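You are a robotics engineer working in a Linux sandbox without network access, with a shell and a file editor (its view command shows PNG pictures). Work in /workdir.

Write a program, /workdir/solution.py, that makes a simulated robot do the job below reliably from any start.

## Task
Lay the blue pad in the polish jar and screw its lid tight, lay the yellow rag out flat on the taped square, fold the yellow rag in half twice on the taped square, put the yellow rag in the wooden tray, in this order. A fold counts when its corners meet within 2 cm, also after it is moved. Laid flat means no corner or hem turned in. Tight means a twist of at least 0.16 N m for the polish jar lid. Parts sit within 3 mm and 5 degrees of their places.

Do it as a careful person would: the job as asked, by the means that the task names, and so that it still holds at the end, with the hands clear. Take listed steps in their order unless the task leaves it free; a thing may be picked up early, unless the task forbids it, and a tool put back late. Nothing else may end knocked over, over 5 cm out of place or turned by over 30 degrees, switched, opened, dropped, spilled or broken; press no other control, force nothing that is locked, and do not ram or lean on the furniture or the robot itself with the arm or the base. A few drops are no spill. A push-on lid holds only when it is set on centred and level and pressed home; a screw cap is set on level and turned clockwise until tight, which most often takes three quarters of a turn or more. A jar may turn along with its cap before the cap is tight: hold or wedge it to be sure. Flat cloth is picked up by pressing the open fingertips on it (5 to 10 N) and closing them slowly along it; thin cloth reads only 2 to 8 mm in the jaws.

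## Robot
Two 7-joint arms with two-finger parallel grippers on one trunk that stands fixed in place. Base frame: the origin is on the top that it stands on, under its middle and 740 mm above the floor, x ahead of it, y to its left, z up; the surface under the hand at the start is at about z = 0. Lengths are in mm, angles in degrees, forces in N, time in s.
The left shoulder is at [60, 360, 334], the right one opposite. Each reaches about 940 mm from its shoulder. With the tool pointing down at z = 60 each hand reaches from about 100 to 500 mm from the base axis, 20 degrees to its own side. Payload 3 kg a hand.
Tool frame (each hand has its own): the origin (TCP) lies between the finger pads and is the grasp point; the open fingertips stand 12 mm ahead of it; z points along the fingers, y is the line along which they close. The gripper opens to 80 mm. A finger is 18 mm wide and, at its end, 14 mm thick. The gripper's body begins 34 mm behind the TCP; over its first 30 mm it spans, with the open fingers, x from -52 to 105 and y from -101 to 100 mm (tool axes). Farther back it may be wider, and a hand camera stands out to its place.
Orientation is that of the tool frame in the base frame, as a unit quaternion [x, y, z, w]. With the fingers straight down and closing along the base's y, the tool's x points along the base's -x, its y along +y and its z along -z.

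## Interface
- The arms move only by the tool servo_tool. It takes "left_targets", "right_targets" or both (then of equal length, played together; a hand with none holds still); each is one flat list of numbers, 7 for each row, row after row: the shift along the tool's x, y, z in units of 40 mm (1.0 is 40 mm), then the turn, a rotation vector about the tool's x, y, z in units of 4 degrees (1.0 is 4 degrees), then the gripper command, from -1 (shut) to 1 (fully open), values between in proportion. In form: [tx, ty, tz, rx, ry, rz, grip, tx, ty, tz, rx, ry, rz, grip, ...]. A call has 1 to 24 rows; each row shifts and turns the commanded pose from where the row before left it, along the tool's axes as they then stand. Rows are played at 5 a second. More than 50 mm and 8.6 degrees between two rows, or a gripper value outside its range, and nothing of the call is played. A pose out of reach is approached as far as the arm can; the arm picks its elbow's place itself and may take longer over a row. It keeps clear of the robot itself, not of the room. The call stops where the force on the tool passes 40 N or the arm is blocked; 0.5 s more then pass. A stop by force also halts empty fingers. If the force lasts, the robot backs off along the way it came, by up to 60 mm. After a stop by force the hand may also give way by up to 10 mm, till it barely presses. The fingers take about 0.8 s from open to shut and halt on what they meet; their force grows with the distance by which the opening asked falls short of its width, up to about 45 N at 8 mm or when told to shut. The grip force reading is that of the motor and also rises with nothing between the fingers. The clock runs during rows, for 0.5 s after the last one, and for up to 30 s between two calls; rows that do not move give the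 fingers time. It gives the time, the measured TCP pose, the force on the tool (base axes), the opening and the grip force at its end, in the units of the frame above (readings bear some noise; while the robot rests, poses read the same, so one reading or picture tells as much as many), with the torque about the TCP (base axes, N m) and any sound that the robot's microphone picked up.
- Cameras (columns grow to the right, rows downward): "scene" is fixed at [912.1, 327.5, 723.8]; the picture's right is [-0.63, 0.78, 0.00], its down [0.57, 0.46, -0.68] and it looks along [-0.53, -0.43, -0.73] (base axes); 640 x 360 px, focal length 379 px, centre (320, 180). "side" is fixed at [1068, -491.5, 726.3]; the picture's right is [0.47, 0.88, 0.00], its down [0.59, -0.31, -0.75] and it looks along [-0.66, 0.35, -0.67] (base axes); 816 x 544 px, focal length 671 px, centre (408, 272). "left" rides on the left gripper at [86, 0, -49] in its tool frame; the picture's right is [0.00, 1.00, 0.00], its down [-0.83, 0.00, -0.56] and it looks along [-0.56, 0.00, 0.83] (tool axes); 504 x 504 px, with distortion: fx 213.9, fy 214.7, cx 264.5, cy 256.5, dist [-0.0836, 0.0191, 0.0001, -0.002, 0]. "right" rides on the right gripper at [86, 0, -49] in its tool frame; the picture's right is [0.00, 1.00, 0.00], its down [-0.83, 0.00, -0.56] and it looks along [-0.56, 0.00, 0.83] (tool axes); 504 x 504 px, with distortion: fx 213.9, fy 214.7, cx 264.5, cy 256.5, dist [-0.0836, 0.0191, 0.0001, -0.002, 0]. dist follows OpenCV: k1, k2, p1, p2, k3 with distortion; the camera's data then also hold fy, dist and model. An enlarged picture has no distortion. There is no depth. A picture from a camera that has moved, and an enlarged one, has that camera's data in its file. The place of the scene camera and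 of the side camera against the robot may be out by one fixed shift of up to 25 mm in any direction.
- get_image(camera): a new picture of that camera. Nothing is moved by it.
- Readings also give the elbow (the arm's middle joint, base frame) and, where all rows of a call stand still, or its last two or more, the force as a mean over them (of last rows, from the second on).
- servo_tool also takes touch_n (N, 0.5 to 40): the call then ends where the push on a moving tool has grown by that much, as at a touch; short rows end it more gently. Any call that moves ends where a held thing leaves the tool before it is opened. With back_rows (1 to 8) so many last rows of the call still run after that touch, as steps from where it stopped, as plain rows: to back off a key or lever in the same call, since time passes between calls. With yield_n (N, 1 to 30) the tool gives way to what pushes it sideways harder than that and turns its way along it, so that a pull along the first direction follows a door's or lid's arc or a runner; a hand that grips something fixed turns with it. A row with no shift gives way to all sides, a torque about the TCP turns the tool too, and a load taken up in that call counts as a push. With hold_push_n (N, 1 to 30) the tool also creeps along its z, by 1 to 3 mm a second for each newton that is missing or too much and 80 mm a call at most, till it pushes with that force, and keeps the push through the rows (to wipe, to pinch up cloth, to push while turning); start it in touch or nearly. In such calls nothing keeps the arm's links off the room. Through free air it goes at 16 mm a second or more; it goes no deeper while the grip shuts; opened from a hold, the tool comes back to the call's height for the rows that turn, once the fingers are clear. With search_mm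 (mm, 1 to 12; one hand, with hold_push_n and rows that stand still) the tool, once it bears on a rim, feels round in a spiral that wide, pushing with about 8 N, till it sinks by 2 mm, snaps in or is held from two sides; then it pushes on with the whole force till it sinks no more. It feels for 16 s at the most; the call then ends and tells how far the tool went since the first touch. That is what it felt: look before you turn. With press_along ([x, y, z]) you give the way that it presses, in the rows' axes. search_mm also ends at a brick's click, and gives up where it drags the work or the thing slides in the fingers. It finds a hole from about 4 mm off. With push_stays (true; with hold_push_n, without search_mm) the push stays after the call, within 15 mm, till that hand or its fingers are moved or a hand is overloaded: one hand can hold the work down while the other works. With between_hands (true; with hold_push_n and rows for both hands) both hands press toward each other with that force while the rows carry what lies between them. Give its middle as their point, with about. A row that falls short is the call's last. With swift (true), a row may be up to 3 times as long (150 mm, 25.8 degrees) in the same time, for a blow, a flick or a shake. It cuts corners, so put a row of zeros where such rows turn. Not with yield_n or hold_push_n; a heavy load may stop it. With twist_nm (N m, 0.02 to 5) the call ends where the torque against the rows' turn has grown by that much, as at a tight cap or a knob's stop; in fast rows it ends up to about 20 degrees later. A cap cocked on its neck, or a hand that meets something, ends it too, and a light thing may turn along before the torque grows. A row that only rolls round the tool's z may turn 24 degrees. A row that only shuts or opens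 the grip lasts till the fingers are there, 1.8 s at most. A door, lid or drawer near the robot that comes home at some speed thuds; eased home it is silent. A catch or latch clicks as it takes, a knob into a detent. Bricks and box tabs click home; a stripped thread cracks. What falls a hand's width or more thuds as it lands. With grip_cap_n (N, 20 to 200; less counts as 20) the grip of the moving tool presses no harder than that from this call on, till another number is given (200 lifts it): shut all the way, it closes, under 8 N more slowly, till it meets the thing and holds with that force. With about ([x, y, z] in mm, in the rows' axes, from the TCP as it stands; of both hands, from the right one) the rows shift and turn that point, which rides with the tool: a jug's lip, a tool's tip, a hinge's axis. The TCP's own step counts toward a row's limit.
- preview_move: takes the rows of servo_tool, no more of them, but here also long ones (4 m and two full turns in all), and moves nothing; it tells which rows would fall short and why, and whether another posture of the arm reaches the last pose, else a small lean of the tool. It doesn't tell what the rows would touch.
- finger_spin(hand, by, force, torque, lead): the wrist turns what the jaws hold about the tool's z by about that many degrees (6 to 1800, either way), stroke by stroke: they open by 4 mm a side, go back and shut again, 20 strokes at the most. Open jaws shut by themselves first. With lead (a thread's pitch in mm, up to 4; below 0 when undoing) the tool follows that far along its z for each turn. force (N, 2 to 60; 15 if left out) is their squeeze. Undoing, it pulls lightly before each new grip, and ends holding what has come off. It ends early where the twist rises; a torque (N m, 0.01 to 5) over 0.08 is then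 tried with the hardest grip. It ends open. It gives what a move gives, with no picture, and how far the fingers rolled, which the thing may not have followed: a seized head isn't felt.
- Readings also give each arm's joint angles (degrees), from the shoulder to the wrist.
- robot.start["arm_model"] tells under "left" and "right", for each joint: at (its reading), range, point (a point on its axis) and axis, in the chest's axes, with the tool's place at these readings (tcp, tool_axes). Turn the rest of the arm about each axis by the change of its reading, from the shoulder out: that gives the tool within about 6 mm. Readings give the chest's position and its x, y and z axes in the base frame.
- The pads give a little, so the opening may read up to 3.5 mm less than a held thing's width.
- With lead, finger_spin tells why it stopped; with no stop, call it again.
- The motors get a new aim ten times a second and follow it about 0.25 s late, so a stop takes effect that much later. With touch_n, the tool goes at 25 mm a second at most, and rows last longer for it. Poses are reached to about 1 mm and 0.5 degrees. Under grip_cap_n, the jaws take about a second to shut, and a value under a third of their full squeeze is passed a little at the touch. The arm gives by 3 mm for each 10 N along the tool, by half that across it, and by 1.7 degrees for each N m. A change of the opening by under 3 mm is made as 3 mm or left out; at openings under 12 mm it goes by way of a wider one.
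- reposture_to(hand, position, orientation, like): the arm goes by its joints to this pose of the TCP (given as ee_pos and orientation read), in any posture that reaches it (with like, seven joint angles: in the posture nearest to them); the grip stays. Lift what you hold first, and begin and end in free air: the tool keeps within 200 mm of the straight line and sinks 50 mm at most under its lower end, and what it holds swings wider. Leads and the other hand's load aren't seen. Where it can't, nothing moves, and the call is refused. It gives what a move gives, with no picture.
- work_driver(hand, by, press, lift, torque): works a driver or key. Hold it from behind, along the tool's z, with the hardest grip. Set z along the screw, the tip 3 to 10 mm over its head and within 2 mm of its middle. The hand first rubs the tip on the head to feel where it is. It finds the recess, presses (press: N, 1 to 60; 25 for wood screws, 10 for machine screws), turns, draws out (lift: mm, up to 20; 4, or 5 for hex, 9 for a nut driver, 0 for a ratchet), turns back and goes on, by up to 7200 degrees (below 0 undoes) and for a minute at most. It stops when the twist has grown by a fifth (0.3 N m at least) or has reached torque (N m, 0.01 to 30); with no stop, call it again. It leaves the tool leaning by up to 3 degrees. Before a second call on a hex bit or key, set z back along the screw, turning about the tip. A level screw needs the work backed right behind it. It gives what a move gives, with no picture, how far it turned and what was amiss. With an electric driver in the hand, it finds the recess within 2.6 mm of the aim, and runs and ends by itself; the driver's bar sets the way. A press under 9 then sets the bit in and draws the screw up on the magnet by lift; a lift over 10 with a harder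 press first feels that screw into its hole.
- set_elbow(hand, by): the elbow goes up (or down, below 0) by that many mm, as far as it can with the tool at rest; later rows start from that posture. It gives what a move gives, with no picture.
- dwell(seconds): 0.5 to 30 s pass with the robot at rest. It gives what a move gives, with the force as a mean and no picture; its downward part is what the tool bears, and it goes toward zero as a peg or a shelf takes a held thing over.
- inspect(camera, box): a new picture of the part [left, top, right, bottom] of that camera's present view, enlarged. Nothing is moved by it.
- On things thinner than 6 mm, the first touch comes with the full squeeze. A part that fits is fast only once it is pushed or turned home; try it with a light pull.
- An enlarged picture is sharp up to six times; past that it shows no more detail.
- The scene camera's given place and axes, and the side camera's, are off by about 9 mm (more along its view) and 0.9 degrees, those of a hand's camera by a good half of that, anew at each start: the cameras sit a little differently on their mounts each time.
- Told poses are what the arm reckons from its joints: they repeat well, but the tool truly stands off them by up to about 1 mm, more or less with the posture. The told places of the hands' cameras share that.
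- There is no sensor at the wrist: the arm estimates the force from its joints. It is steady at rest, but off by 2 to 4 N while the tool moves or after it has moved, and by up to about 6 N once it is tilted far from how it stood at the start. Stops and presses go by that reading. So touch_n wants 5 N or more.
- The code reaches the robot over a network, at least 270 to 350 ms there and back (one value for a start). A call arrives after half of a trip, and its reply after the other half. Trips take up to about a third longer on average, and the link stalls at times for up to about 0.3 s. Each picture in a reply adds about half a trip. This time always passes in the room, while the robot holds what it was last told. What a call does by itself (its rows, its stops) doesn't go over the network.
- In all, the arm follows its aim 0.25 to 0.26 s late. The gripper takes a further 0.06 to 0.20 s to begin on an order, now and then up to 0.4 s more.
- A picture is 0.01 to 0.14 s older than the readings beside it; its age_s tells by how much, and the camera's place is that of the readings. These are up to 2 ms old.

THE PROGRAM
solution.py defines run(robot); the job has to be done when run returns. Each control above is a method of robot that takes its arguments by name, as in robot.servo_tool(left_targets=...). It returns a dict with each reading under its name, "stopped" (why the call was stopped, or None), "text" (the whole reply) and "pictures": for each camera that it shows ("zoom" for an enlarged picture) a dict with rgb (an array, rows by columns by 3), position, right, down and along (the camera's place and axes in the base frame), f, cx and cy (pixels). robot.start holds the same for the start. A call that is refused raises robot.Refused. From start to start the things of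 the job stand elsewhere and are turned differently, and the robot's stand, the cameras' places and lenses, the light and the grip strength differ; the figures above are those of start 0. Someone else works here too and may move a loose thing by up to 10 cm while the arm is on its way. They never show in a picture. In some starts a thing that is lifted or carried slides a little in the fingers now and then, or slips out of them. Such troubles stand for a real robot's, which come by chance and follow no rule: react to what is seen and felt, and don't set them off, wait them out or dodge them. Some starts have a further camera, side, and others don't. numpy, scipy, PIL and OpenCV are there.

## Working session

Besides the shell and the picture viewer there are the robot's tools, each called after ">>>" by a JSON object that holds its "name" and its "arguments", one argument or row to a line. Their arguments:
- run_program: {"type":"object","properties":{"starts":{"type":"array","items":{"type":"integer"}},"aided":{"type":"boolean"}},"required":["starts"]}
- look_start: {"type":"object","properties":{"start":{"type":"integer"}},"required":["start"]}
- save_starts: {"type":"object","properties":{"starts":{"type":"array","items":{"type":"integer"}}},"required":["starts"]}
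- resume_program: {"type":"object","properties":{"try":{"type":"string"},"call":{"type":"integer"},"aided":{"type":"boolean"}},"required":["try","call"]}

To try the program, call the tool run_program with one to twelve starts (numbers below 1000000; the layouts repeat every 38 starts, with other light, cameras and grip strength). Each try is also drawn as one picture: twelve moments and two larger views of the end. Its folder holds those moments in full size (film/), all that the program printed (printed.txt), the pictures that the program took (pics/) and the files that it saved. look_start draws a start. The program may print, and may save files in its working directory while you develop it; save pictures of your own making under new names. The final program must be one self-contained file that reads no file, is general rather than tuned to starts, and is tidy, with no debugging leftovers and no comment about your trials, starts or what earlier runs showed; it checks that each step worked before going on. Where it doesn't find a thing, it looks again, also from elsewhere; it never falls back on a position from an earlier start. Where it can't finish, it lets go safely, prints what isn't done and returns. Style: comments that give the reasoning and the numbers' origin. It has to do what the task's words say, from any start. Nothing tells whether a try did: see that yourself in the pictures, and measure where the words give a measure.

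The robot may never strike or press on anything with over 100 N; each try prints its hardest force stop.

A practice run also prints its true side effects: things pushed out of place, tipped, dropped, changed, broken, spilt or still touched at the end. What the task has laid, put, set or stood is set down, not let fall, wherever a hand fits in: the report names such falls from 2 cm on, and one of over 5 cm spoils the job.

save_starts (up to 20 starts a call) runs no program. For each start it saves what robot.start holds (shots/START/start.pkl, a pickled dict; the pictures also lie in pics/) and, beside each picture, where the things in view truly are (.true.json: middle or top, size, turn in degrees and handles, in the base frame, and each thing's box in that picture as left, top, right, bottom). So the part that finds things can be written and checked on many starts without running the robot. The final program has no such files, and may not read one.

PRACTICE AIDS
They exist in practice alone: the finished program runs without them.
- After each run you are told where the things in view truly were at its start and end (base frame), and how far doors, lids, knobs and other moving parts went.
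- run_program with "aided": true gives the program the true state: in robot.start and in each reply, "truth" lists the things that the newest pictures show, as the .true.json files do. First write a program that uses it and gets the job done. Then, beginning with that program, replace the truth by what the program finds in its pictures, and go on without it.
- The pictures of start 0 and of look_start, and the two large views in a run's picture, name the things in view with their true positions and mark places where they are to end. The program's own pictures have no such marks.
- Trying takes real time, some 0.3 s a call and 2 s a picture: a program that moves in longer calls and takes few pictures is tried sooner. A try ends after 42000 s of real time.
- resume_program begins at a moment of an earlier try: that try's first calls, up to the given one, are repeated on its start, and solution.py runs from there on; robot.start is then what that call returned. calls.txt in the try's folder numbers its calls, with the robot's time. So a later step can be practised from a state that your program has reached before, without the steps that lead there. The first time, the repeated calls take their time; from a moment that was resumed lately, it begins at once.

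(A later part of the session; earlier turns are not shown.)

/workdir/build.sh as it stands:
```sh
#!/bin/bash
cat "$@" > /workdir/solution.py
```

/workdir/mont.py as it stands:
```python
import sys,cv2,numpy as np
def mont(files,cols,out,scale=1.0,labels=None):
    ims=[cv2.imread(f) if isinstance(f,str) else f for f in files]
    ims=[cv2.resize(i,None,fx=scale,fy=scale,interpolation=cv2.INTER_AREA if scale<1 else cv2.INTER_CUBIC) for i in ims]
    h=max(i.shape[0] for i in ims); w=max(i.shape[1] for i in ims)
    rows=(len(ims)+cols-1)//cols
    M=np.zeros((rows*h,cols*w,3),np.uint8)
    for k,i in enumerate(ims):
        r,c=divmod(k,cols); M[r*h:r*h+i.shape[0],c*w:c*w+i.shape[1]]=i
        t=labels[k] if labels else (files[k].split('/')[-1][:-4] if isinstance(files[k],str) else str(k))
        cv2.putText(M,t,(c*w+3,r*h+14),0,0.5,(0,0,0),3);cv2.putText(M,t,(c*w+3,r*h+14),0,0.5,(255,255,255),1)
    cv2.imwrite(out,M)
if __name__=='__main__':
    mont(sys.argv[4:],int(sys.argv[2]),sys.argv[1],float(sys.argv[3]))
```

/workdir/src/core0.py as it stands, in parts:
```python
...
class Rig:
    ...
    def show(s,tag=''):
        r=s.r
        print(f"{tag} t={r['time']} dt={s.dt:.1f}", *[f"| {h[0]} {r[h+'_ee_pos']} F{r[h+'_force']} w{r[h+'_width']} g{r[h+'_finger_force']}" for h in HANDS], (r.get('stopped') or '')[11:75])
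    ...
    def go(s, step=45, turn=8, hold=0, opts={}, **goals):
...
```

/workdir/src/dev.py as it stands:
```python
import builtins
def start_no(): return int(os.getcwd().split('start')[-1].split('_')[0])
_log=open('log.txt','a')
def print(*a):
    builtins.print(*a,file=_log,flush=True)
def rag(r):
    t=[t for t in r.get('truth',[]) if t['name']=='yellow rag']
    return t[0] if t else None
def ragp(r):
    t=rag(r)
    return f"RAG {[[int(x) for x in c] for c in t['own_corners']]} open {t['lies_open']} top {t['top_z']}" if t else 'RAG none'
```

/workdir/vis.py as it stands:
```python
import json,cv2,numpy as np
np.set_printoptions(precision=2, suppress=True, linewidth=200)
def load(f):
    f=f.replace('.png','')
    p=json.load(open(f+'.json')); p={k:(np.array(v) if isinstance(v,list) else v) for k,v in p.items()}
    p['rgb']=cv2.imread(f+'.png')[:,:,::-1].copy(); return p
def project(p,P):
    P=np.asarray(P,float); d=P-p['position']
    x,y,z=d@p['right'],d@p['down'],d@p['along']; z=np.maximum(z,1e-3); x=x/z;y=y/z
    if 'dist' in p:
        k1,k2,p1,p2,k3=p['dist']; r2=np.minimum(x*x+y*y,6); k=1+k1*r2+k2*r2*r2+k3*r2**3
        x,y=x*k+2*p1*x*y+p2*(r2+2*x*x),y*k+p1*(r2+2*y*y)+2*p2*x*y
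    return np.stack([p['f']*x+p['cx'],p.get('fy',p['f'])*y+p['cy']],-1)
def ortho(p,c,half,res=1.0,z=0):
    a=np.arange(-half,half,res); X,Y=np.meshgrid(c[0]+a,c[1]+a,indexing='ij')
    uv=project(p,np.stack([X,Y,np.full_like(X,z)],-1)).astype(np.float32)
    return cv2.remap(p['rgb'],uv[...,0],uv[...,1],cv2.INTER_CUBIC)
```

```bash
cd /workdir; cat src/e6.py; cat src/e5.py; cat shots/0/pics/*scene*.true.json 2>/dev/null | head -150; ls shots/0 shots/0/pics
```

```text
def thing(r,n):
    t=[t for t in r.get('truth',[]) if t['name']==n and 'centre' in t]
    return t[0] if t else None
def tr(g,cam='left'):
    r=g.call('get_image',camera=cam)
    print('  T',[(n[-4:],t['centre'],t['yaw'],t['tilt']) for n in ('polish jar','blue polish pad','polish jar lid') for t in [thing(r,n)] if t]); return r
def txt(g):
    print('   ',[l for l in g.r['text'].split('\n') if not l.startswith(('left_','right_','chest','time','right j'))], g.r['left_moment'], g.r.get('left_mean force'), round(g.yaw('left'),1))
def view(g,P,yaw,pitch,dist):
    R=down(yaw,pitch); cam=np.array([86,0,-49.]); al=np.array([-0.563,0,0.826])
    aim=np.array([-0.563+0.2*0.826,0,0.826+0.2*0.563]); aim/=np.linalg.norm(aim)
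    p=np.array(P)-R@(cam+dist*aim)
    g.go(left=(p,yaw,80,pitch)); g.pic('left')
def run(robot):
    g=Rig(robot); s=start_no()
    T={n:np.array(thing(robot.start,n)['centre']) for n in ('polish jar','blue polish pad','polish jar lid')}
    jar,pad,lid=T.values()
    for r,l in ((([470,-200,300],0,80,25),([520,100,300],-20,80,25)),(([480,-220,220],80,80,10),([460,60,220],-90,80,10)),(([430,-260,300],150,80,20),([450,70,300],-160,80,20))):
        g.go(right=r,left=l); g.pic('left'); g.pic('right')
    g.go(right=([430,-350,250],60,80,0))
    for P in (lid,pad,jar):
        view(g,P+[0,0,10],-90,10,190); 
    for P in (jar,pad,lid):
        view(g,P+[0,0,10],0,10,190)
    V={2:(10,0),6:(20,0),9:(28,0),10:(15,2),14:(20,1),17:(0,0)}
    if s not in V: return
    F,off=V[s]
    g.go(left=(pad+[0,0,80],-60,50)); g.pic('left')
    g.go(left=([*pad[:2],12+11+12],),step=15); g.go(left=(None,None,0),opts=dict(grip_cap_n=20)); g.show('pad')
    g.go(left=([*pad[:2],110],)); g.pic('left')
    g.go(left=([*jar[:2],110],)); g.pic('left')
    g.go(left=([*jar[:2],70],),step=5,opts=dict(touch_n=5)); g.show('rim'); tr(g)
    g.go(left=(g.pos('left')+[0,0,1],None,44)); g.go(left=([*jar[:2],140],)); tr(g)
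    g.go(left=(lid+[0,0,80],60,76)); g.pic('left')
    g.go(left=([*lid[:2],12+3+12],),step=15); g.go(left=(None,None,0),opts=dict(grip_cap_n=200)); g.show('lid')
    g.go(left=([*lid[:2],110],)); g.pic('left')
    g.go(left=([jar[0]+off,jar[1],90],75)); g.pic('left')
    g.go(left=([jar[0]+off,jar[1],55],),step=4,opts=dict(touch_n=6)); g.show('on'); tr(g)
    if F==0:
        g.call('finger_spin',hand='left',by=720,force=20,torque=0.25,lead=3); g.show('spin'); txt(g); tr(g)
    else:
      for k in range(3):
        for j in range(3):
            g.call('servo_tool',left_targets=[0,0,0,0,0,2,-1]*12,hold_push_n=F,twist_nm=0.25); g.show('turn'); txt(g); tr(g)
            if g.r['stopped']: break
        if g.r['stopped']: break
        g.go(left=(None,None,70)); g.go(left=(None,75,70)); g.go(left=(None,None,0)); g.show('regrip')
      g.call('dwell',seconds=0.5); txt(g)
    g.go(left=(None,None,76)); g.go(left=(g.pos('left')+[0,0,80],)); tr(g)
def pinch(g,goals,w,z=13.3,n=6):
    g.go(**{h:([*xy,70],yaw,w) for h,(xy,yaw) in goals.items()}); g.show('over')
    paths={}
    for h,(xy,yaw) in goals.items():
        P=lambda z,w:(np.array([*xy,z]),down(yaw),w/40-1)
        paths[h]=[P(50,w),P(32,w),P(22,w),P(17,w),P(14.5,w),P(z,w),P(z,w)]+[P(z+0.06*(-1)**k,x) for k,x in enumerate(np.linspace(w,12,n)[1:])]+[P(z,0)]
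    g.play(paths); g.show('pinch')
    for k in range(3):
        if not g.r['stopped']: break
        g.play({h:[(g.pos(h),g.R(h),-1)] for h in goals}); g.show('again')
def look(g):
    g.go(right=([470,-140,330],0,80,30),left=([450,230,330],-45,80))
    r=g.call('get_image',camera='right'); print(ragp(r)); return rag(r)
def run(robot):
    g=Rig(robot); s=start_no()
    V={0:(270,0,40,0),1:(280,0,40,1),2:(290,0,40,2),3:(None,0,40,3),4:(280,0,60,4),5:(None,0,60,5),6:(280,1,60,0),7:(290,1,60,1),8:(None,1,40,2),10:(280,2,60,3),13:(None,2,60,4),14:(270,1,25,5)}
    sep,style,wo,fv=V[s]
    c=np.array([334,-226.]); d=np.array([1,1])/2**.5
    g.go(left=([500,60,250],-90),right=([400,-260,250],30))
    if style==2: gr=(c+[15,20],0)
    else: gr=(c+25*d,45)
    pinch(g,{'right':gr,'left':([484,-48],-160)},60)
    g.go(right=(g.pos('right')+[15,0,50],),left=(g.pos('left')+[0,0,50],),step=25); g.show('lift')
    yr=gr[1]
    g.go(right=([600,-265,370],yr),left=([600,-15,370],-45),step=35); g.show('up')
    if sep: g.go(right=([600,-140-sep/2,370],),left=([600,-140+sep/2,370],),step=10); g.show('sep')
    else:
        g.go(right=([600,-300,370],),left=([600,20,370],),step=3,opts=dict(touch_n=5)); g.show('taut')
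        sep=g.pos('left')[1]-g.pos('right')[1]-4
    both=lambda x,z,**k: g.go(right=([x,-140-sep/2,z],),left=([x,-140+sep/2,z],),**k)
    both(690,350,step=30,hold=2); g.show('far')
    g.pic('side'); print(ragp(g.call('get_image',camera='scene')))
    if style==1: pts=((650,300,25),(420,50,30),(345,25,25),(340,15,10))
    else: pts=((660,300,25),(350,40,30),(340,15,10))
    for x,zz,stp in pts: both(x,zz,step=stp)
    g.show('lay'); print(ragp(g.call('get_image',camera='side')))
    g.go(right=(None,None,wo),left=(None,None,wo)); g.show('open')
    g.go(right=(g.pos('right')+[0,0,70],),left=(g.pos('left')+[0,0,70],))
    t=look(g)
    if not t or t['lies_open']<0.8: return
    C=np.array(t['own_corners'])[:,:2]
    w,ins,nn=[(60,15,6),(50,15,6),(70,15,6),(60,25,6),(60,15,12),(60,10,6)][fv]
    mr=(C[0]+C[3])/2; ml=(C[1]+C[2])/2; u=(ml-mr)/np.linalg.norm(ml-mr); a=np.degrees(np.arctan2(u[1],u[0]))
    mr=mr+ins*u; ml=ml-ins*u
    g.go(right=([*mr,200],a),left=([*(ml+[0,60]),200],a-180))
    pinch(g,{'right':(mr,a),'left':(ml,a-180)},w,n=nn)
    both=lambda dx,z,**k: g.go(right=([mr[0]+dx,mr[1],z],),left=([ml[0]+dx,ml[1],z],),**k)
    both(0,200,step=25,hold=2); g.show('hang'); g.pic('side'); print(ragp(g.call('get_image',camera='scene')))
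    both(130,190,step=30); both(110,160,step=20); both(-50,30,step=20); both(-65,16,step=10); g.show('lay'); print(ragp(g.call('get_image',camera='side')))
    g.go(right=(None,None,30),left=(None,None,30)); g.show('open')
    g.go(right=(g.pos('right')+[0,0,70],),left=(g.pos('left')+[0,0,70],))
    t=look(g)
{"time_s": 0.0, "things": [{"name": "polish jar", "centre": [467.0, 188.0, 38.0], "size": [52.0, 52.0, 51.0], "yaw": 161.0, "tilt": 0, "foot_top_z": [12.0, 63.0], "box": [385, 229, 412, 261]}, {"name": "blue polish pad", "centre": [542.0, 163.0, 20.0], "size": [34.0, 33.0, 16.0], "yaw": 161.0, "tilt": 0, "foot_top_z": [12.0, 28.0], "box": [359, 257, 376, 275]}, {"name": "polish jar lid", "centre": [649.0, 168.0, 16.0], "size": [54.0, 54.0, 14.0], "yaw": 90.0, "tilt": 20, "foot_top_z": [-4.0, 36.0], "box": [324, 291, 352, 320]}, {"name": "yellow rag", "centre": [472.0, -135.0, 19.0], "corners": [[549.0, -74.0, 19.0], [348.0, -94.0, 1.0], [334.0, -226.0, 2.0], [575.0, -198.0, 15.0]], "top_z": 62.0, "own_corners": [[579.0, -167.0, 1.0], [546.0, -86.0, 1.0], [496.0, -42.0, 24.0], [334.0, -226.0, 2.0]], "lies_open": 0.29, "box": [240, 143, 330, 212]}, {"name": "taped square", "top": [480.0, -140.0, 0.0], "size": [416.0, 408.0], "yaw": 90.0}, {"name": "wooden tray", "top": [545.0, -499.0, 6.0], "size": [224.0, 224.0], "yaw": 83.0}, {"name": "polish board", "centre": [542.0, 163.0, 6.0], "size": [230.0, 80.0, 12.0], "yaw": 161.0, "tilt": 0, "foot_top_z": [0.0, 12.0], "box": [311, 237, 420, 303]}, {"name": "wooden tray", "centre": [545.0, -499.0, 20.0], "size": [240.0, 240.0, 40.0], "yaw": 83.0, "tilt": 0, "foot_top_z": [0.0, 40.0], "box": [115, 95, 237, 182]}]}shots/0:
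pics
start.pkl

shots/0/pics:
000_left.json
000_left.png
000_left.true.json
000_right.json
000_right.png
000_right.true.json
000_scene.json
000_scene.png
000_scene.true.json
000_side.json
000_side.png
000_side.true.json
```

View /workdir/start0/pics/000_side.png

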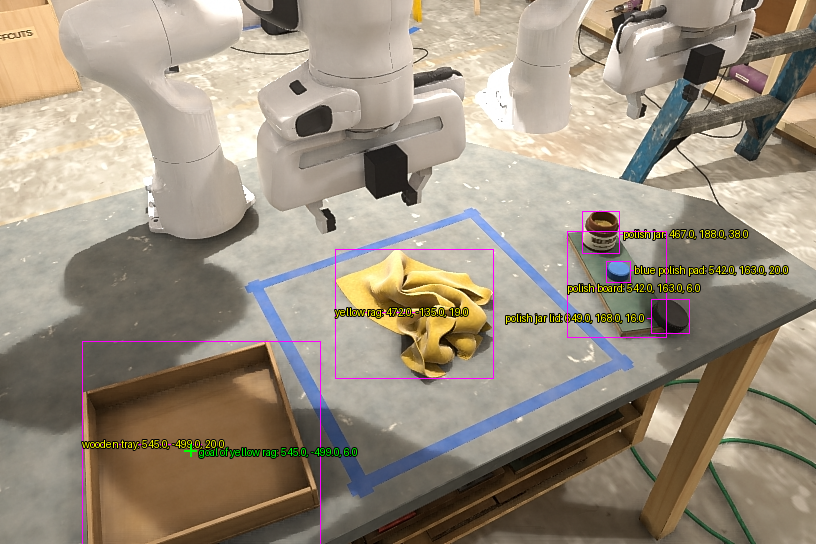

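```bash
cd /workdir; ls runs/008_start0/pics | head -40; python3 mont.py /tmp/a.png 4 0.8 runs/008_start0/pics/*.png; cat runs/008_start9/log.txt | cut -c1-260 | tail -30; cat runs/008_start14/log.txt | cut -c1-260 | tail -30
```

```text
000_left.json
000_left.png
000_right.json
000_right.png
000_scene.json
000_scene.png
000_side.json
000_side.png
002_left.json
002_left.png
003_right.json
003_right.png
006_left.json
006_left.png
007_right.json
007_right.png
009_left.json
009_left.png
010_right.json
010_right.png
014_left.json
014_left.png
016_left.json
016_left.png
019_left.json
019_left.png
022_left.json
022_left.png
024_left.json
024_left.png
026_left.json
026_left.png
pad t=38.8 dt=4.4 | l [560.3, 115.4, 34.8] F[-0.8, 0.5, 2.6] w26.2 g16.3 | r [429.7, -348.8, 250.2] F[-0.6, -0.1, 0.6] w80.0 g0.1 
rim t=45.2 dt=10.1 | l [483.2, 136.2, 75.2] F[0.0, -0.2, 1.9] w21.7 g15.9 | r [429.7, -348.9, 250.1] F[-0.5, -0.3, 0.6] w80.0 g0.1 row 8 (left hand): the force on the tool changed by as much as w
  T [(' jar', [484.0, 136.0, 38.0], 166.0, 0), (' pad', [484.0, 135.0, 60.0], 174.0, 1), (' lid', [617.0, 62.0, 19.0], -118.0, 0)]
  T [(' jar', [484.0, 136.0, 38.0], 166.0, 0), (' pad', [484.0, 135.0, 53.0], 172.0, 0), (' lid', [617.0, 62.0, 19.0], -118.0, 0)]
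lid t=57.8 dt=5.2 | l [617.4, 62.5, 27.6] F[-1.1, 0.2, 1.7] w52.8 g24.3 | r [429.7, -348.9, 250.1] F[-0.3, -0.2, 0.7] w80.0 g0.0 
on t=64.1 dt=9.2 | l [483.1, 135.6, 74.9] F[0.6, 1.1, 2.1] w52.4 g22.4 | r [429.7, -348.9, 250.1] F[-0.3, 0.1, 0.4] w80.0 g0.0 row 6 (left hand): the force on the tool changed by as much as w
  T [(' jar', [484.0, 136.0, 38.0], 166.0, 0), (' pad', [485.0, 135.0, 53.0], 173.0, 0), (' lid', [483.0, 135.0, 67.0], -96.0, 6)]
turn t=67.9 dt=20.6 | l [485.2, 134.8, 70.8] F[-3.7, 2.5, 28.5] w52.2 g22.1 | r [429.7, -348.9, 250.3] F[-0.3, 0.1, 0.5] w80.0 g0.0 
    ["left joints allow a turn about the tool's z of: [260.0, -160.0]"] [-0.09, 0.0, -0.02] None -21.1
  T [(' jar', [485.0, 135.0, 37.0], 164.0, 0), (' pad', [486.0, 133.0, 53.0], 171.0, 0), (' lid', [485.0, 135.0, 63.0], 169.0, 0)]
turn t=73.7 dt=36.8 | l [485.7, 134.4, 69.5] F[-1.3, 1.3, 28.7] w52.2 g22.7 | r [429.7, -348.9, 250.3] F[-0.3, 0.1, 0.4] w80.0 g0.1 
    ["left joints allow a turn about the tool's z of: [160.0, -250.0]"] [0.0, 0.07, 0.06] None -116.9
  T [(' jar', [486.0, 135.0, 37.0], 163.0, 0), (' pad', [487.0, 133.0, 53.0], 170.0, 0), (' lid', [486.0, 135.0, 62.0], 73.0, 0)]
turn t=77.6 dt=23.1 | l [485.8, 134.8, 68.4] F[-0.6, 0.5, 26.2] w52.2 g22.2 | r [429.7, -348.9, 250.3] F[-0.3, 0.1, 0.4] w80.0 g0.0 
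    ["left joints allow a turn about the tool's z of: [70.0, -350.0]"] [-0.17, 0.08, 0.0] None -212.7
  T [(' jar', [486.0, 135.0, 37.0], 162.0, 0), (' pad', [487.0, 132.0, 53.0], 169.0, 0), (' lid', [486.0, 135.0, 61.0], -22.0, 0)]
regrip t=91.4 dt=6.2 | l [483.6, 136.1, 58.4] F[-1.1, -0.2, 1.6] w53.0 g23.9 | r [429.7, -348.9, 250.1] F[0.0, 0.1, 0.3] w80.0 g0.1 
turn t=94.6 dt=16.9 | l [486.0, 132.7, 52.8] F[-3.3, -3.4, 27.7] w52.8 g23.0 | r [429.7, -348.9, 250.3] F[0.0, 0.1, 0.3] w80.0 g0.0 
    ["left joints allow a turn about the tool's z of: [260.0, -160.0]"] [-0.02, 0.03, 0.05] None -21.6
  T [(' jar', [484.0, 134.0, 37.0], 162.0, 0), (' pad', [482.0, 131.0, 53.0], 171.0, 0), (' lid', [484.0, 134.0, 60.0], -120.0, 0)]
turn t=100.7 dt=28.7 | l [486.6, 134.6, 45.8] F[-0.7, 0.0, 27.4] w51.5 g23.7 | r [429.6, -349.0, 250.3] F[0.1, 0.0, 0.3] w80.0 g0.1 
    ["left joints allow a turn about the tool's z of: [160.0, -250.0]"] [-0.02, -0.27, 0.1] None -117.5
  T [(' jar', [488.0, 137.0, 37.0], 126.0, 0), (' pad', [485.0, 136.0, 53.0], 135.0, 0), (' lid', [488.0, 137.0, 59.0], 141.0, 0)]
turn t=105.8 dt=25.0 | l [486.6, 133.4, 46.1] F[0.6, 0.4, 2.5] w51.7 g24.2 | r [429.7, -348.9, 250.1] F[-0.1, 0.1, 0.3] w80.0 g0.1 row 11 (left hand): the torque grew by the amount asked; the com
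    ["left joints allow a turn about the tool's z of: [90.0, -330.0]", 'stopped in row 11 (left hand): the torque grew by the amount asked; the commanded pose is now the measured one'] [-0.04, 0.08, -0.01] None -194.5
  T [(' jar', [489.0, 133.0, 38.0], 49.0, 0), (' pad', [488.0, 135.0, 53.0], 58.0, 0), (' lid', [489.0, 133.0, 60.0], 64.0, 0)]
    [] [-0.02, 0.09, 0.0] [0.14, 0.13, 2.13] -194.5
  T [(' jar', [463.0, 50.0, 26.0], -10.0, 89), (' pad', [458.0, 33.0, 24.0], 161.0, 89), (' lid', [456.0, 29.0, 26.0], 160.0, 89)]
pad t=33.7 dt=6.0 | l [526.0, 166.1, 35.0] F[0.9, 1.3, -1.9] w27.8 g12.0 | r [429.8, -350.5, 249.9] F[0.8, -0.4, -0.7] w79.9 g0.0 
rim t=39.9 dt=12.7 | l [446.7, 176.3, 75.0] F[1.2, -2.1, 0.1] w21.8 g16.6 | r [429.8, -350.5, 249.9] F[0.9, -0.4, -0.7] w79.9 g0.0 row 9 (left hand): the force on the tool changed by as much as w
  T [(' jar', [447.0, 176.0, 38.0], 172.0, 0), (' pad', [447.0, 176.0, 60.0], 170.0, 1), (' lid', [610.0, 171.0, 19.0], 82.0, 0)]
  T [(' jar', [447.0, 176.0, 38.0], 172.0, 0), (' pad', [446.0, 175.0, 53.0], 171.0, 0), (' lid', [610.0, 171.0, 19.0], 82.0, 0)]
lid t=51.7 dt=4.7 | l [609.4, 170.7, 27.2] F[-1.0, -2.5, -2.4] w52.9 g30.2 | r [429.8, -350.5, 249.8] F[0.8, -0.4, -0.7] w79.9 g0.0 
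on t=57.4 dt=9.6 | l [447.5, 176.2, 77.6] F[1.4, -2.0, -0.2] w52.9 g30.0 | r [429.8, -350.5, 249.8] F[1.0, -0.6, -0.7] w79.9 g0.0 row 5 (left hand): the force on the tool changed by as much as w
  T [(' jar', [447.0, 175.0, 38.0], 172.0, 0), (' pad', [447.0, 175.0, 53.0], 171.0, 0), (' lid', [448.0, 176.0, 70.0], 97.0, 0)]
turn t=61.2 dt=20.1 | l [449.2, 175.3, 70.4] F[-1.3, 1.5, 20.0] w52.9 g29.9 | r [429.7, -350.5, 249.9] F[1.1, -0.6, -0.6] w79.9 g0.1 
    ["left joints allow a turn about the tool's z of: [260.0, -160.0]"] [0.05, 0.19, 0.12] None -21.3
  T [(' jar', [450.0, 175.0, 37.0], 169.0, 0), (' pad', [449.0, 175.0, 53.0], 168.0, 0), (' lid', [450.0, 175.0, 63.0], 1.0, 0)]
turn t=65.1 dt=21.9 | l [449.4, 175.0, 69.5] F[1.7, -1.2, 19.9] w52.9 g29.7 | r [429.7, -350.5, 249.9] F[1.1, -0.7, -0.6] w79.9 g0.0 
    ["left joints allow a turn about the tool's z of: [160.0, -260.0]"] [0.15, 0.13, 0.07] None -117.2
  T [(' jar', [450.0, 175.0, 37.0], 169.0, 0), (' pad', [449.0, 174.0, 53.0], 167.0, 0), (' lid', [450.0, 175.0, 62.0], -95.0, 0)]
turn t=68.9 dt=20.6 | l [449.7, 174.5, 68.3] F[1.0, 0.6, 19.2] w52.9 g29.6 | r [429.7, -350.5, 249.9] F[1.2, -0.7, -0.7] w79.9 g0.0 
    ["left joints allow a turn about the tool's z of: [70.0, -350.0]"] [0.05, 0.28, 0.02] None -213.2
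  T [(' jar', [450.0, 175.0, 37.0], 168.0, 0), (' pad', [449.0, 174.0, 53.0], 167.0, 0), (' lid', [450.0, 175.0, 61.0], 169.0, 0)]
regrip t=82.6 dt=5.8 | l [447.7, 176.6, 61.0] F[1.9, -1.7, -1.0] w53.3 g30.1 | r [429.8, -350.5, 249.8] F[1.1, -0.6, -0.6] w79.9 g0.1 
turn t=86.3 dt=17.2 | l [449.5, 174.5, 59.8] F[0.7, -4.7, 18.4] w53.3 g29.9 | r [429.8, -350.5, 249.9] F[1.0, -0.5, -0.6] w79.9 g0.0 
    ["left joints allow a turn about the tool's z of: [260.0, -160.0]"] [0.3, 0.4, 0.0] None -20.9
  T [(' jar', [449.0, 175.0, 37.0], 167.0, 0), (' pad', [448.0, 174.0, 53.0], 165.0, 0), (' lid', [449.0, 175.0, 60.0], 73.0, 0)]
turn t=91.0 dt=19.7 | l [449.9, 174.7, 58.8] F[-2.5, -2.9, 21.4] w53.3 g30.1 | r [429.7, -350.5, 249.9] F[1.0, -0.6, -0.7] w79.9 g0.1 
    ["left joints allow a turn about the tool's z of: [160.0, -260.0]"] [0.23, 0.12, 0.09] None -116.7
  T [(' jar', [451.0, 176.0, 37.0], 136.0, 0), (' pad', [450.0, 176.0, 53.0], 135.0, 0), (' lid', [451.0, 176.0, 59.0], -22.0, 0)]
turn t=95.6 dt=16.9 | l [450.0, 174.7, 59.0] F[0.6, -0.1, -1.3] w53.3 g29.7 | r [429.8, -350.5, 249.8] F[1.1, -0.6, -0.6] w79.9 g0.1 row 9 (left hand): the torque grew by the amount asked; the comm
    ["left joints allow a turn about the tool's z of: [100.0, -320.0]", 'stopped in row 9 (left hand): the torque grew by the amount asked; the commanded pose is now the measured one'] [0.05, 0.24, -0.1] None -178.1
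  T [(' jar', [451.0, 175.0, 38.0], 76.0, 0), (' pad', [451.0, 175.0, 53.0], 75.0, 0), (' lid', [451.0, 175.0, 60.0], -84.0, 0)]
    [] [0.06, 0.25, -0.1] [0.09, 0.02, -0.58] -178.1
  T [(' jar', [451.0, 175.0, 38.0], 76.0, 0), (' pad', [451.0, 175.0, 53.0], 75.0, 0), (' lid', [451.0, 175.0, 60.0], -84.0, 0)]
```

View /tmp/a.png

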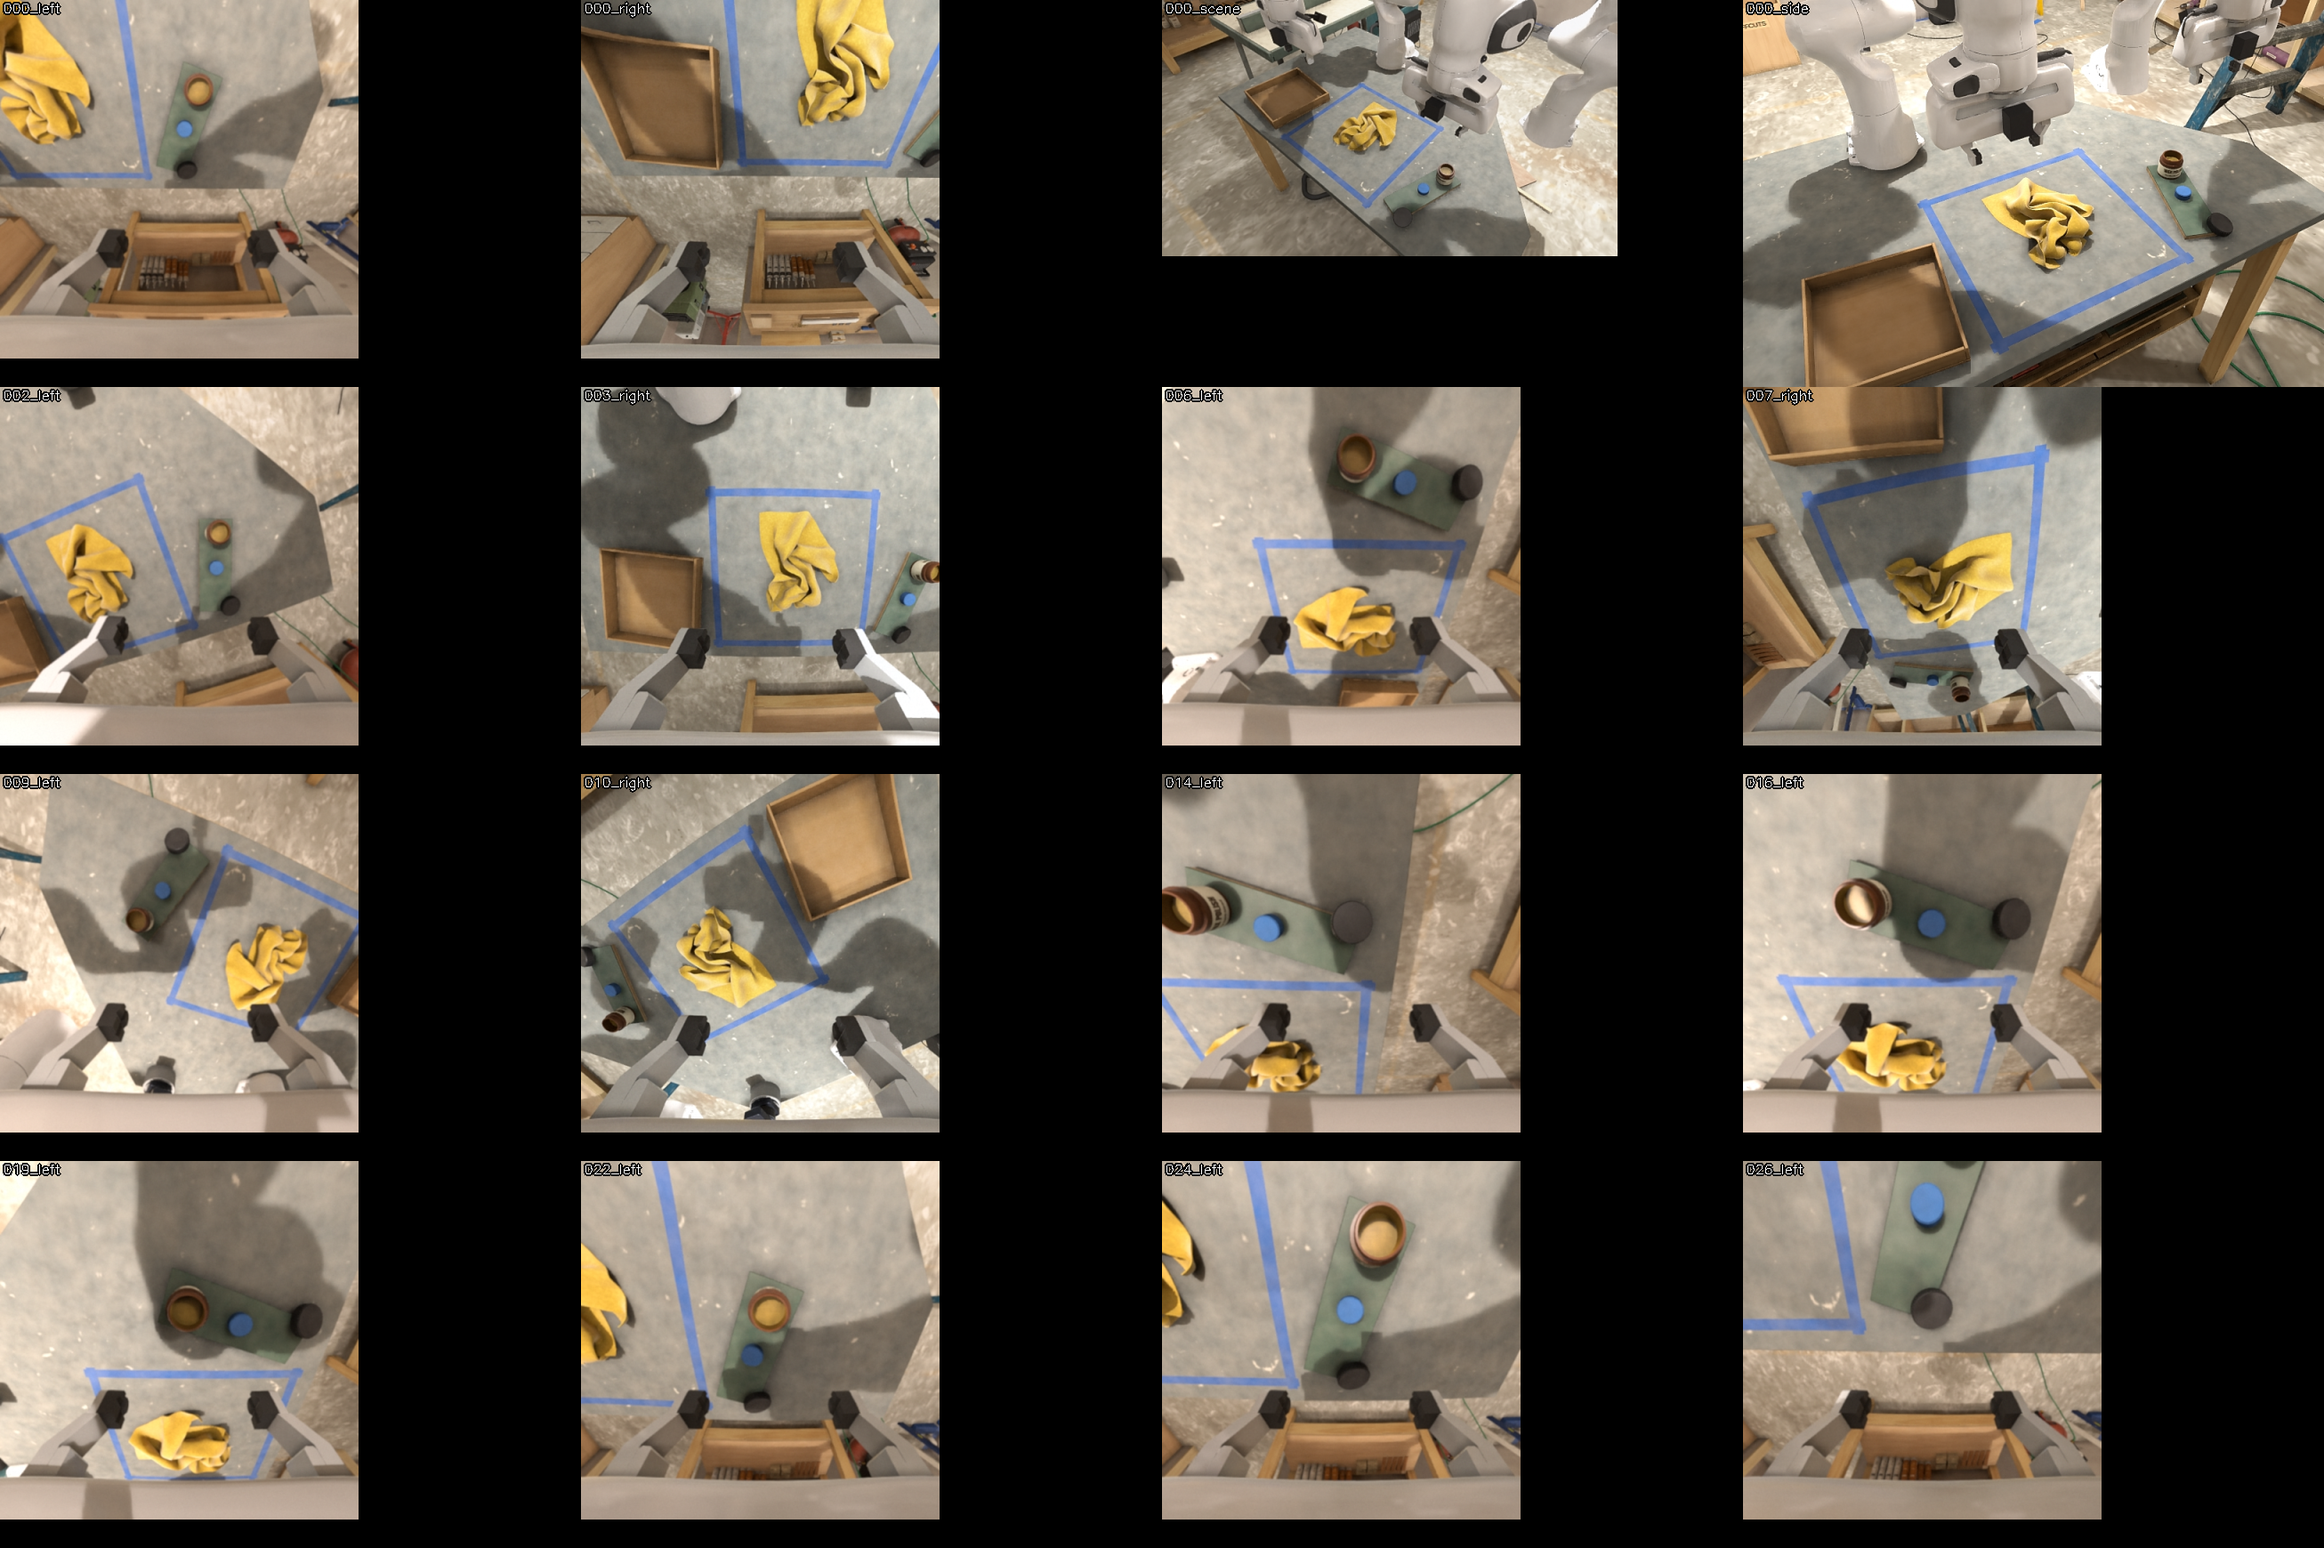

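```bash
cd /workdir; ls runs/007_start1/pics | grep png; cat runs/007_start1/log.txt | cut -c1-200; python3 - <<'E'
import glob,cv2
from vis import *
from mont import mont
ims=[];L=[]
for s in (0,1,3,4,5,6,7,8,10,13,14,2):
    f=sorted(glob.glob(f'runs/007_start{s}/pics/*_right.png'))[1]
    ims.append(ortho(load(f),(490,-140),240,1.0)[:,:,::-1].copy()); L.append(str(s))
mont(ims,4,'/tmp/a.png',0.9,L)
E
```

```text
000_left.png
000_right.png
000_scene.png
000_side.png
011_side.png
012_scene.png
017_side.png
022_right.png
029_side.png
030_scene.png
036_side.png
041_right.png
over t=5.7 dt=6.2 | l [485.5, -48.1, 69.8] F[0.4, 0.8, -0.6] w60.0 g0.1 | r [351.9, -207.3, 70.7] F[-0.2, 1.9, 0.2] w60.0 g0.2 
pinch t=15.2 dt=69.4 | l [484.0, -47.7, 14.9] F[-0.6, -0.6, 3.5] w3.2 g4.4 | r [352.1, -207.4, 14.0] F[-0.6, 1.5, 3.5] w2.4 g20.0 
lift t=16.6 dt=13.7 | l [483.5, -46.7, 64.0] F[0.7, 1.1, -0.1] w3.2 g4.1 | r [366.8, -207.9, 63.6] F[-1.8, 1.5, -0.7] w2.4 g19.9 
up t=20.5 dt=31.4 | l [601.1, -14.8, 370.0] F[-1.5, -0.1, -0.6] w3.2 g4.0 | r [600.2, -266.7, 369.2] F[-1.2, 2.0, -1.2] w2.4 g19.6 
sep t=21.7 dt=20.8 | l [599.7, -0.2, 369.6] F[0.3, -1.6, 1.1] w3.2 g4.3 | r [600.1, -279.3, 370.6] F[0.0, 3.4, 0.1] w2.4 g20.0 
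far t=23.9 dt=28.5 | l [689.7, 0.7, 349.0] F[-0.9, -3.6, 0.3] w3.2 g4.4 | r [690.1, -279.6, 348.9] F[-1.0, 4.0, 1.1] w2.4 g20.5 
RAG [[740, -291, 12], [720, 13, 23], [678, 13, 357], [679, -291, 361]] open 0.12 top 361.0
lay t=31.3 dt=20.5 | l [339.3, -0.5, 15.4] F[-0.4, -1.1, -0.1] w3.2 g4.2 | r [340.2, -279.7, 15.1] F[-0.2, 2.6, -0.6] w2.4 g20.2 
RAG [[678, -318, 1], [675, 15, 1], [327, 12, 23], [330, -291, 27]] open 0.89 top 27.0
open t=33.3 dt=19.3 | l [339.4, -0.8, 15.4] F[-0.4, 0.9, -0.2] w40.0 g0.1 | r [340.1, -279.6, 15.0] F[0.0, 1.8, 0.7] w39.6 g0.0 
SHORT ['rightan: row 2 (row 2: joint 4 at its end (1 is at the shoulder); short by 22.0 mm and 0.0 degrees)']
RAG [[678, -318, 1], [676, 15, 1], [311, 14, 12], [312, -303, 15]] open 0.95 top 15.0
over t=42.6 dt=4.6 | l [494.0, -0.4, 70.3] F[-0.3, 0.5, 0.3] w50.0 g0.0 | r [495.1, -295.7, 70.1] F[0.1, 1.9, 0.2] w49.6 g0.0 
pinch t=57.1 dt=184.2 | l [494.2, 0.0, 14.1] F[-0.4, 0.6, 2.3] w2.8 g5.4 | r [495.2, -295.0, 14.1] F[-1.4, 1.5, 3.3] w3.2 g2.6 
hang t=60.0 dt=44.0 | l [492.6, 0.2, 198.8] F[0.3, 0.5, -1.0] w2.8 g5.3 | r [495.2, -295.4, 199.4] F[-1.6, 1.2, -1.0] w3.2 g2.1 
RAG [[508, -316, 17], [503, 15, 21], [477, 21, 17], [483, -312, 19]] open 0.09 top 204.0
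lay t=68.4 dt=12.9 | l [427.9, -0.9, 16.5] F[-1.2, -0.7, 0.9] w2.8 g5.6 | r [429.9, -295.3, 16.5] F[-1.5, 0.8, 1.8] w3.2 g2.4 
RAG [[600, -317, 1], [594, 17, 1], [557, 22, 1], [561, -313, 1]] open 0.48 top 22.0
open t=70.4 dt=13.1 | l [428.1, -0.8, 16.6] F[-1.4, -0.8, 0.5] w30.0 g0.1 | r [429.9, -295.1, 16.6] F[-1.2, 1.0, 0.9] w30.0 g0.0 
RAG [[601, -315, 1], [595, 17, 1], [557, 22, 1], [562, -311, 1]] open 0.5 top 12.0
```

View /tmp/a.png

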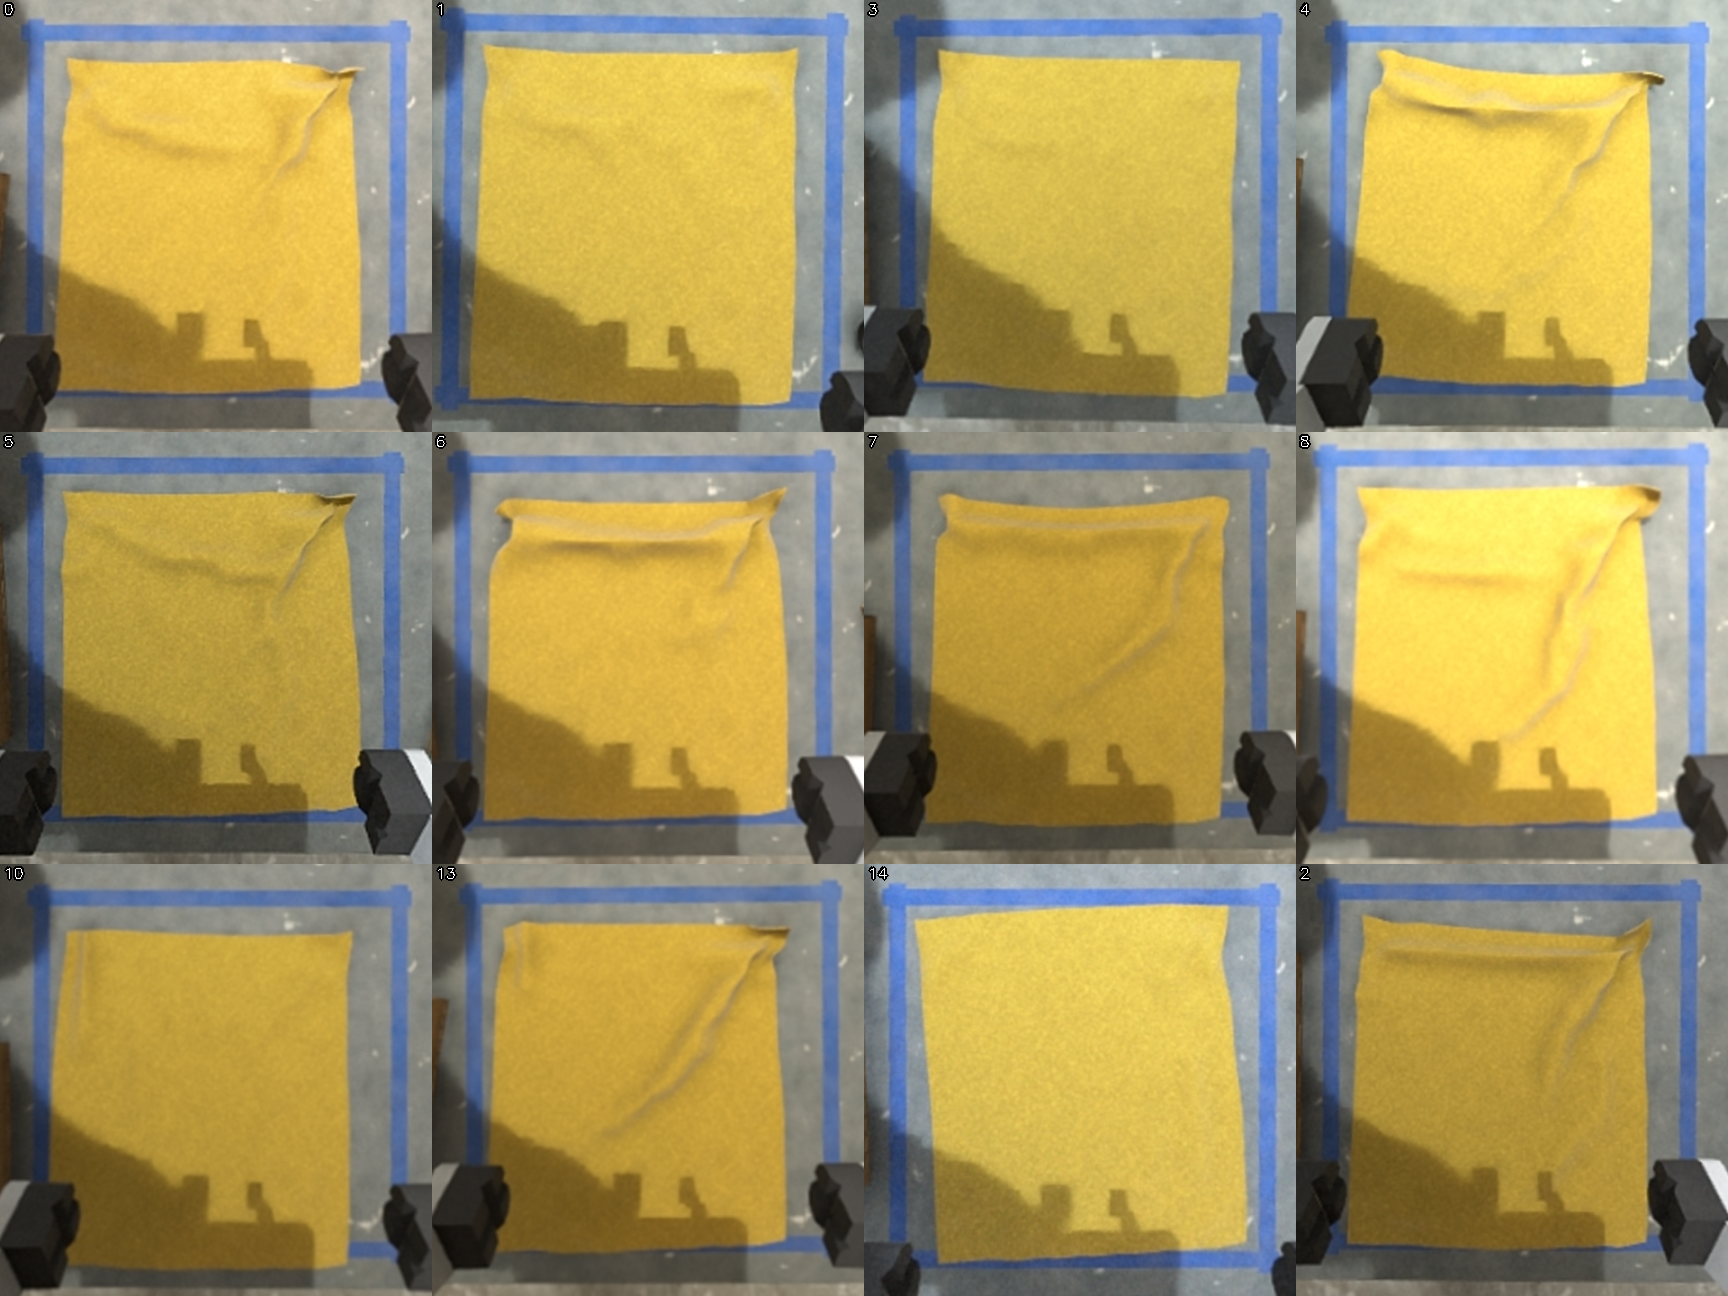

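```bash
cd /workdir; cat > src/e7a.py <<'E'
def run(robot):
    g=Rig(robot)
    for x,z,y0 in ((480,110,-140),(680,200,-140),(380,110,-140)):
      for pitch in (0,-6):
        g.go(right=([x,y0-110,z],90,30,pitch),left=([x,y0+110,z],-90,30,pitch)); g.show(f'{x} {pitch}')
        g.go(right=([x,y0-45,z],90,30,pitch),left=([x,y0+45,z],-90,30,pitch),step=4); g.show('close')
    g.go(right=([480,-300,250],90,30),left=([480,20,250],-90,30))
    g.go(right=([650,-200,250],180,30),left=([311,-80,250],0,30)); g.show('Q')
    for y,z in ((-140,100),(-140,220),(-330,175),(-380,175),(-56,100),(30,175)):
        g.go(right=([650,y,z],180,30),left=([311,y,z],0,30)); g.show(f'Q {y}')
E
./build.sh src/core0.py src/dev.py src/e7a.py
```

```text
(no output)
```

>>> {"name": "run_program", "arguments": {
  "starts": [2]
}}

```text
start 2: the program ran to its end; ended at 58 s after 20 calls; force stops 0; side effects: none; picture: runs/009_start2/film.png
truly, at the start (base frame, mm): polish jar middle [461.0, 175.0, 38.0], turned 174.0 degrees; blue polish pad middle [541.0, 166.0, 20.0], turned 174.0 degrees; polish jar lid middle [622.0, 178.0, 19.0], turned -51.0 degrees; yellow rag middle [472.0, -135.0, 19.0], its own corners [[579.0, -167.0, 1.0], [546.0, -86.0, 1.0], [496.0, -42.0, 24.0], [334.0, -226.0, 2.0]], 29% lying open; taped square top [480.0, -140.0, 0.0], turned 90.0 degrees; wooden tray top [473.0, -491.0, 6.0], turned 90.0 degrees; polish board middle [541.0, 166.0, 6.0], turned 174.0 degrees; wooden tray middle [473.0, -491.0, 20.0], turned 90.0 degrees
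truly, at the end (base frame, mm): polish jar middle [461.0, 175.0, 38.0], turned 174.0 degrees; blue polish pad middle [541.0, 166.0, 20.0], turned 174.0 degrees; polish jar lid middle [622.0, 178.0, 19.0], turned -51.0 degrees; yellow rag middle [472.0, -135.0, 19.0], its own corners [[579.0, -167.0, 1.0], [546.0, -86.0, 1.0], [496.0, -42.0, 24.0], [334.0, -226.0, 2.0]], 29% lying open; taped square top [480.0, -140.0, 0.0], turned 90.0 degrees; wooden tray top [473.0, -491.0, 6.0], turned 90.0 degrees; polish board middle [541.0, 166.0, 6.0], turned 174.0 degrees
```

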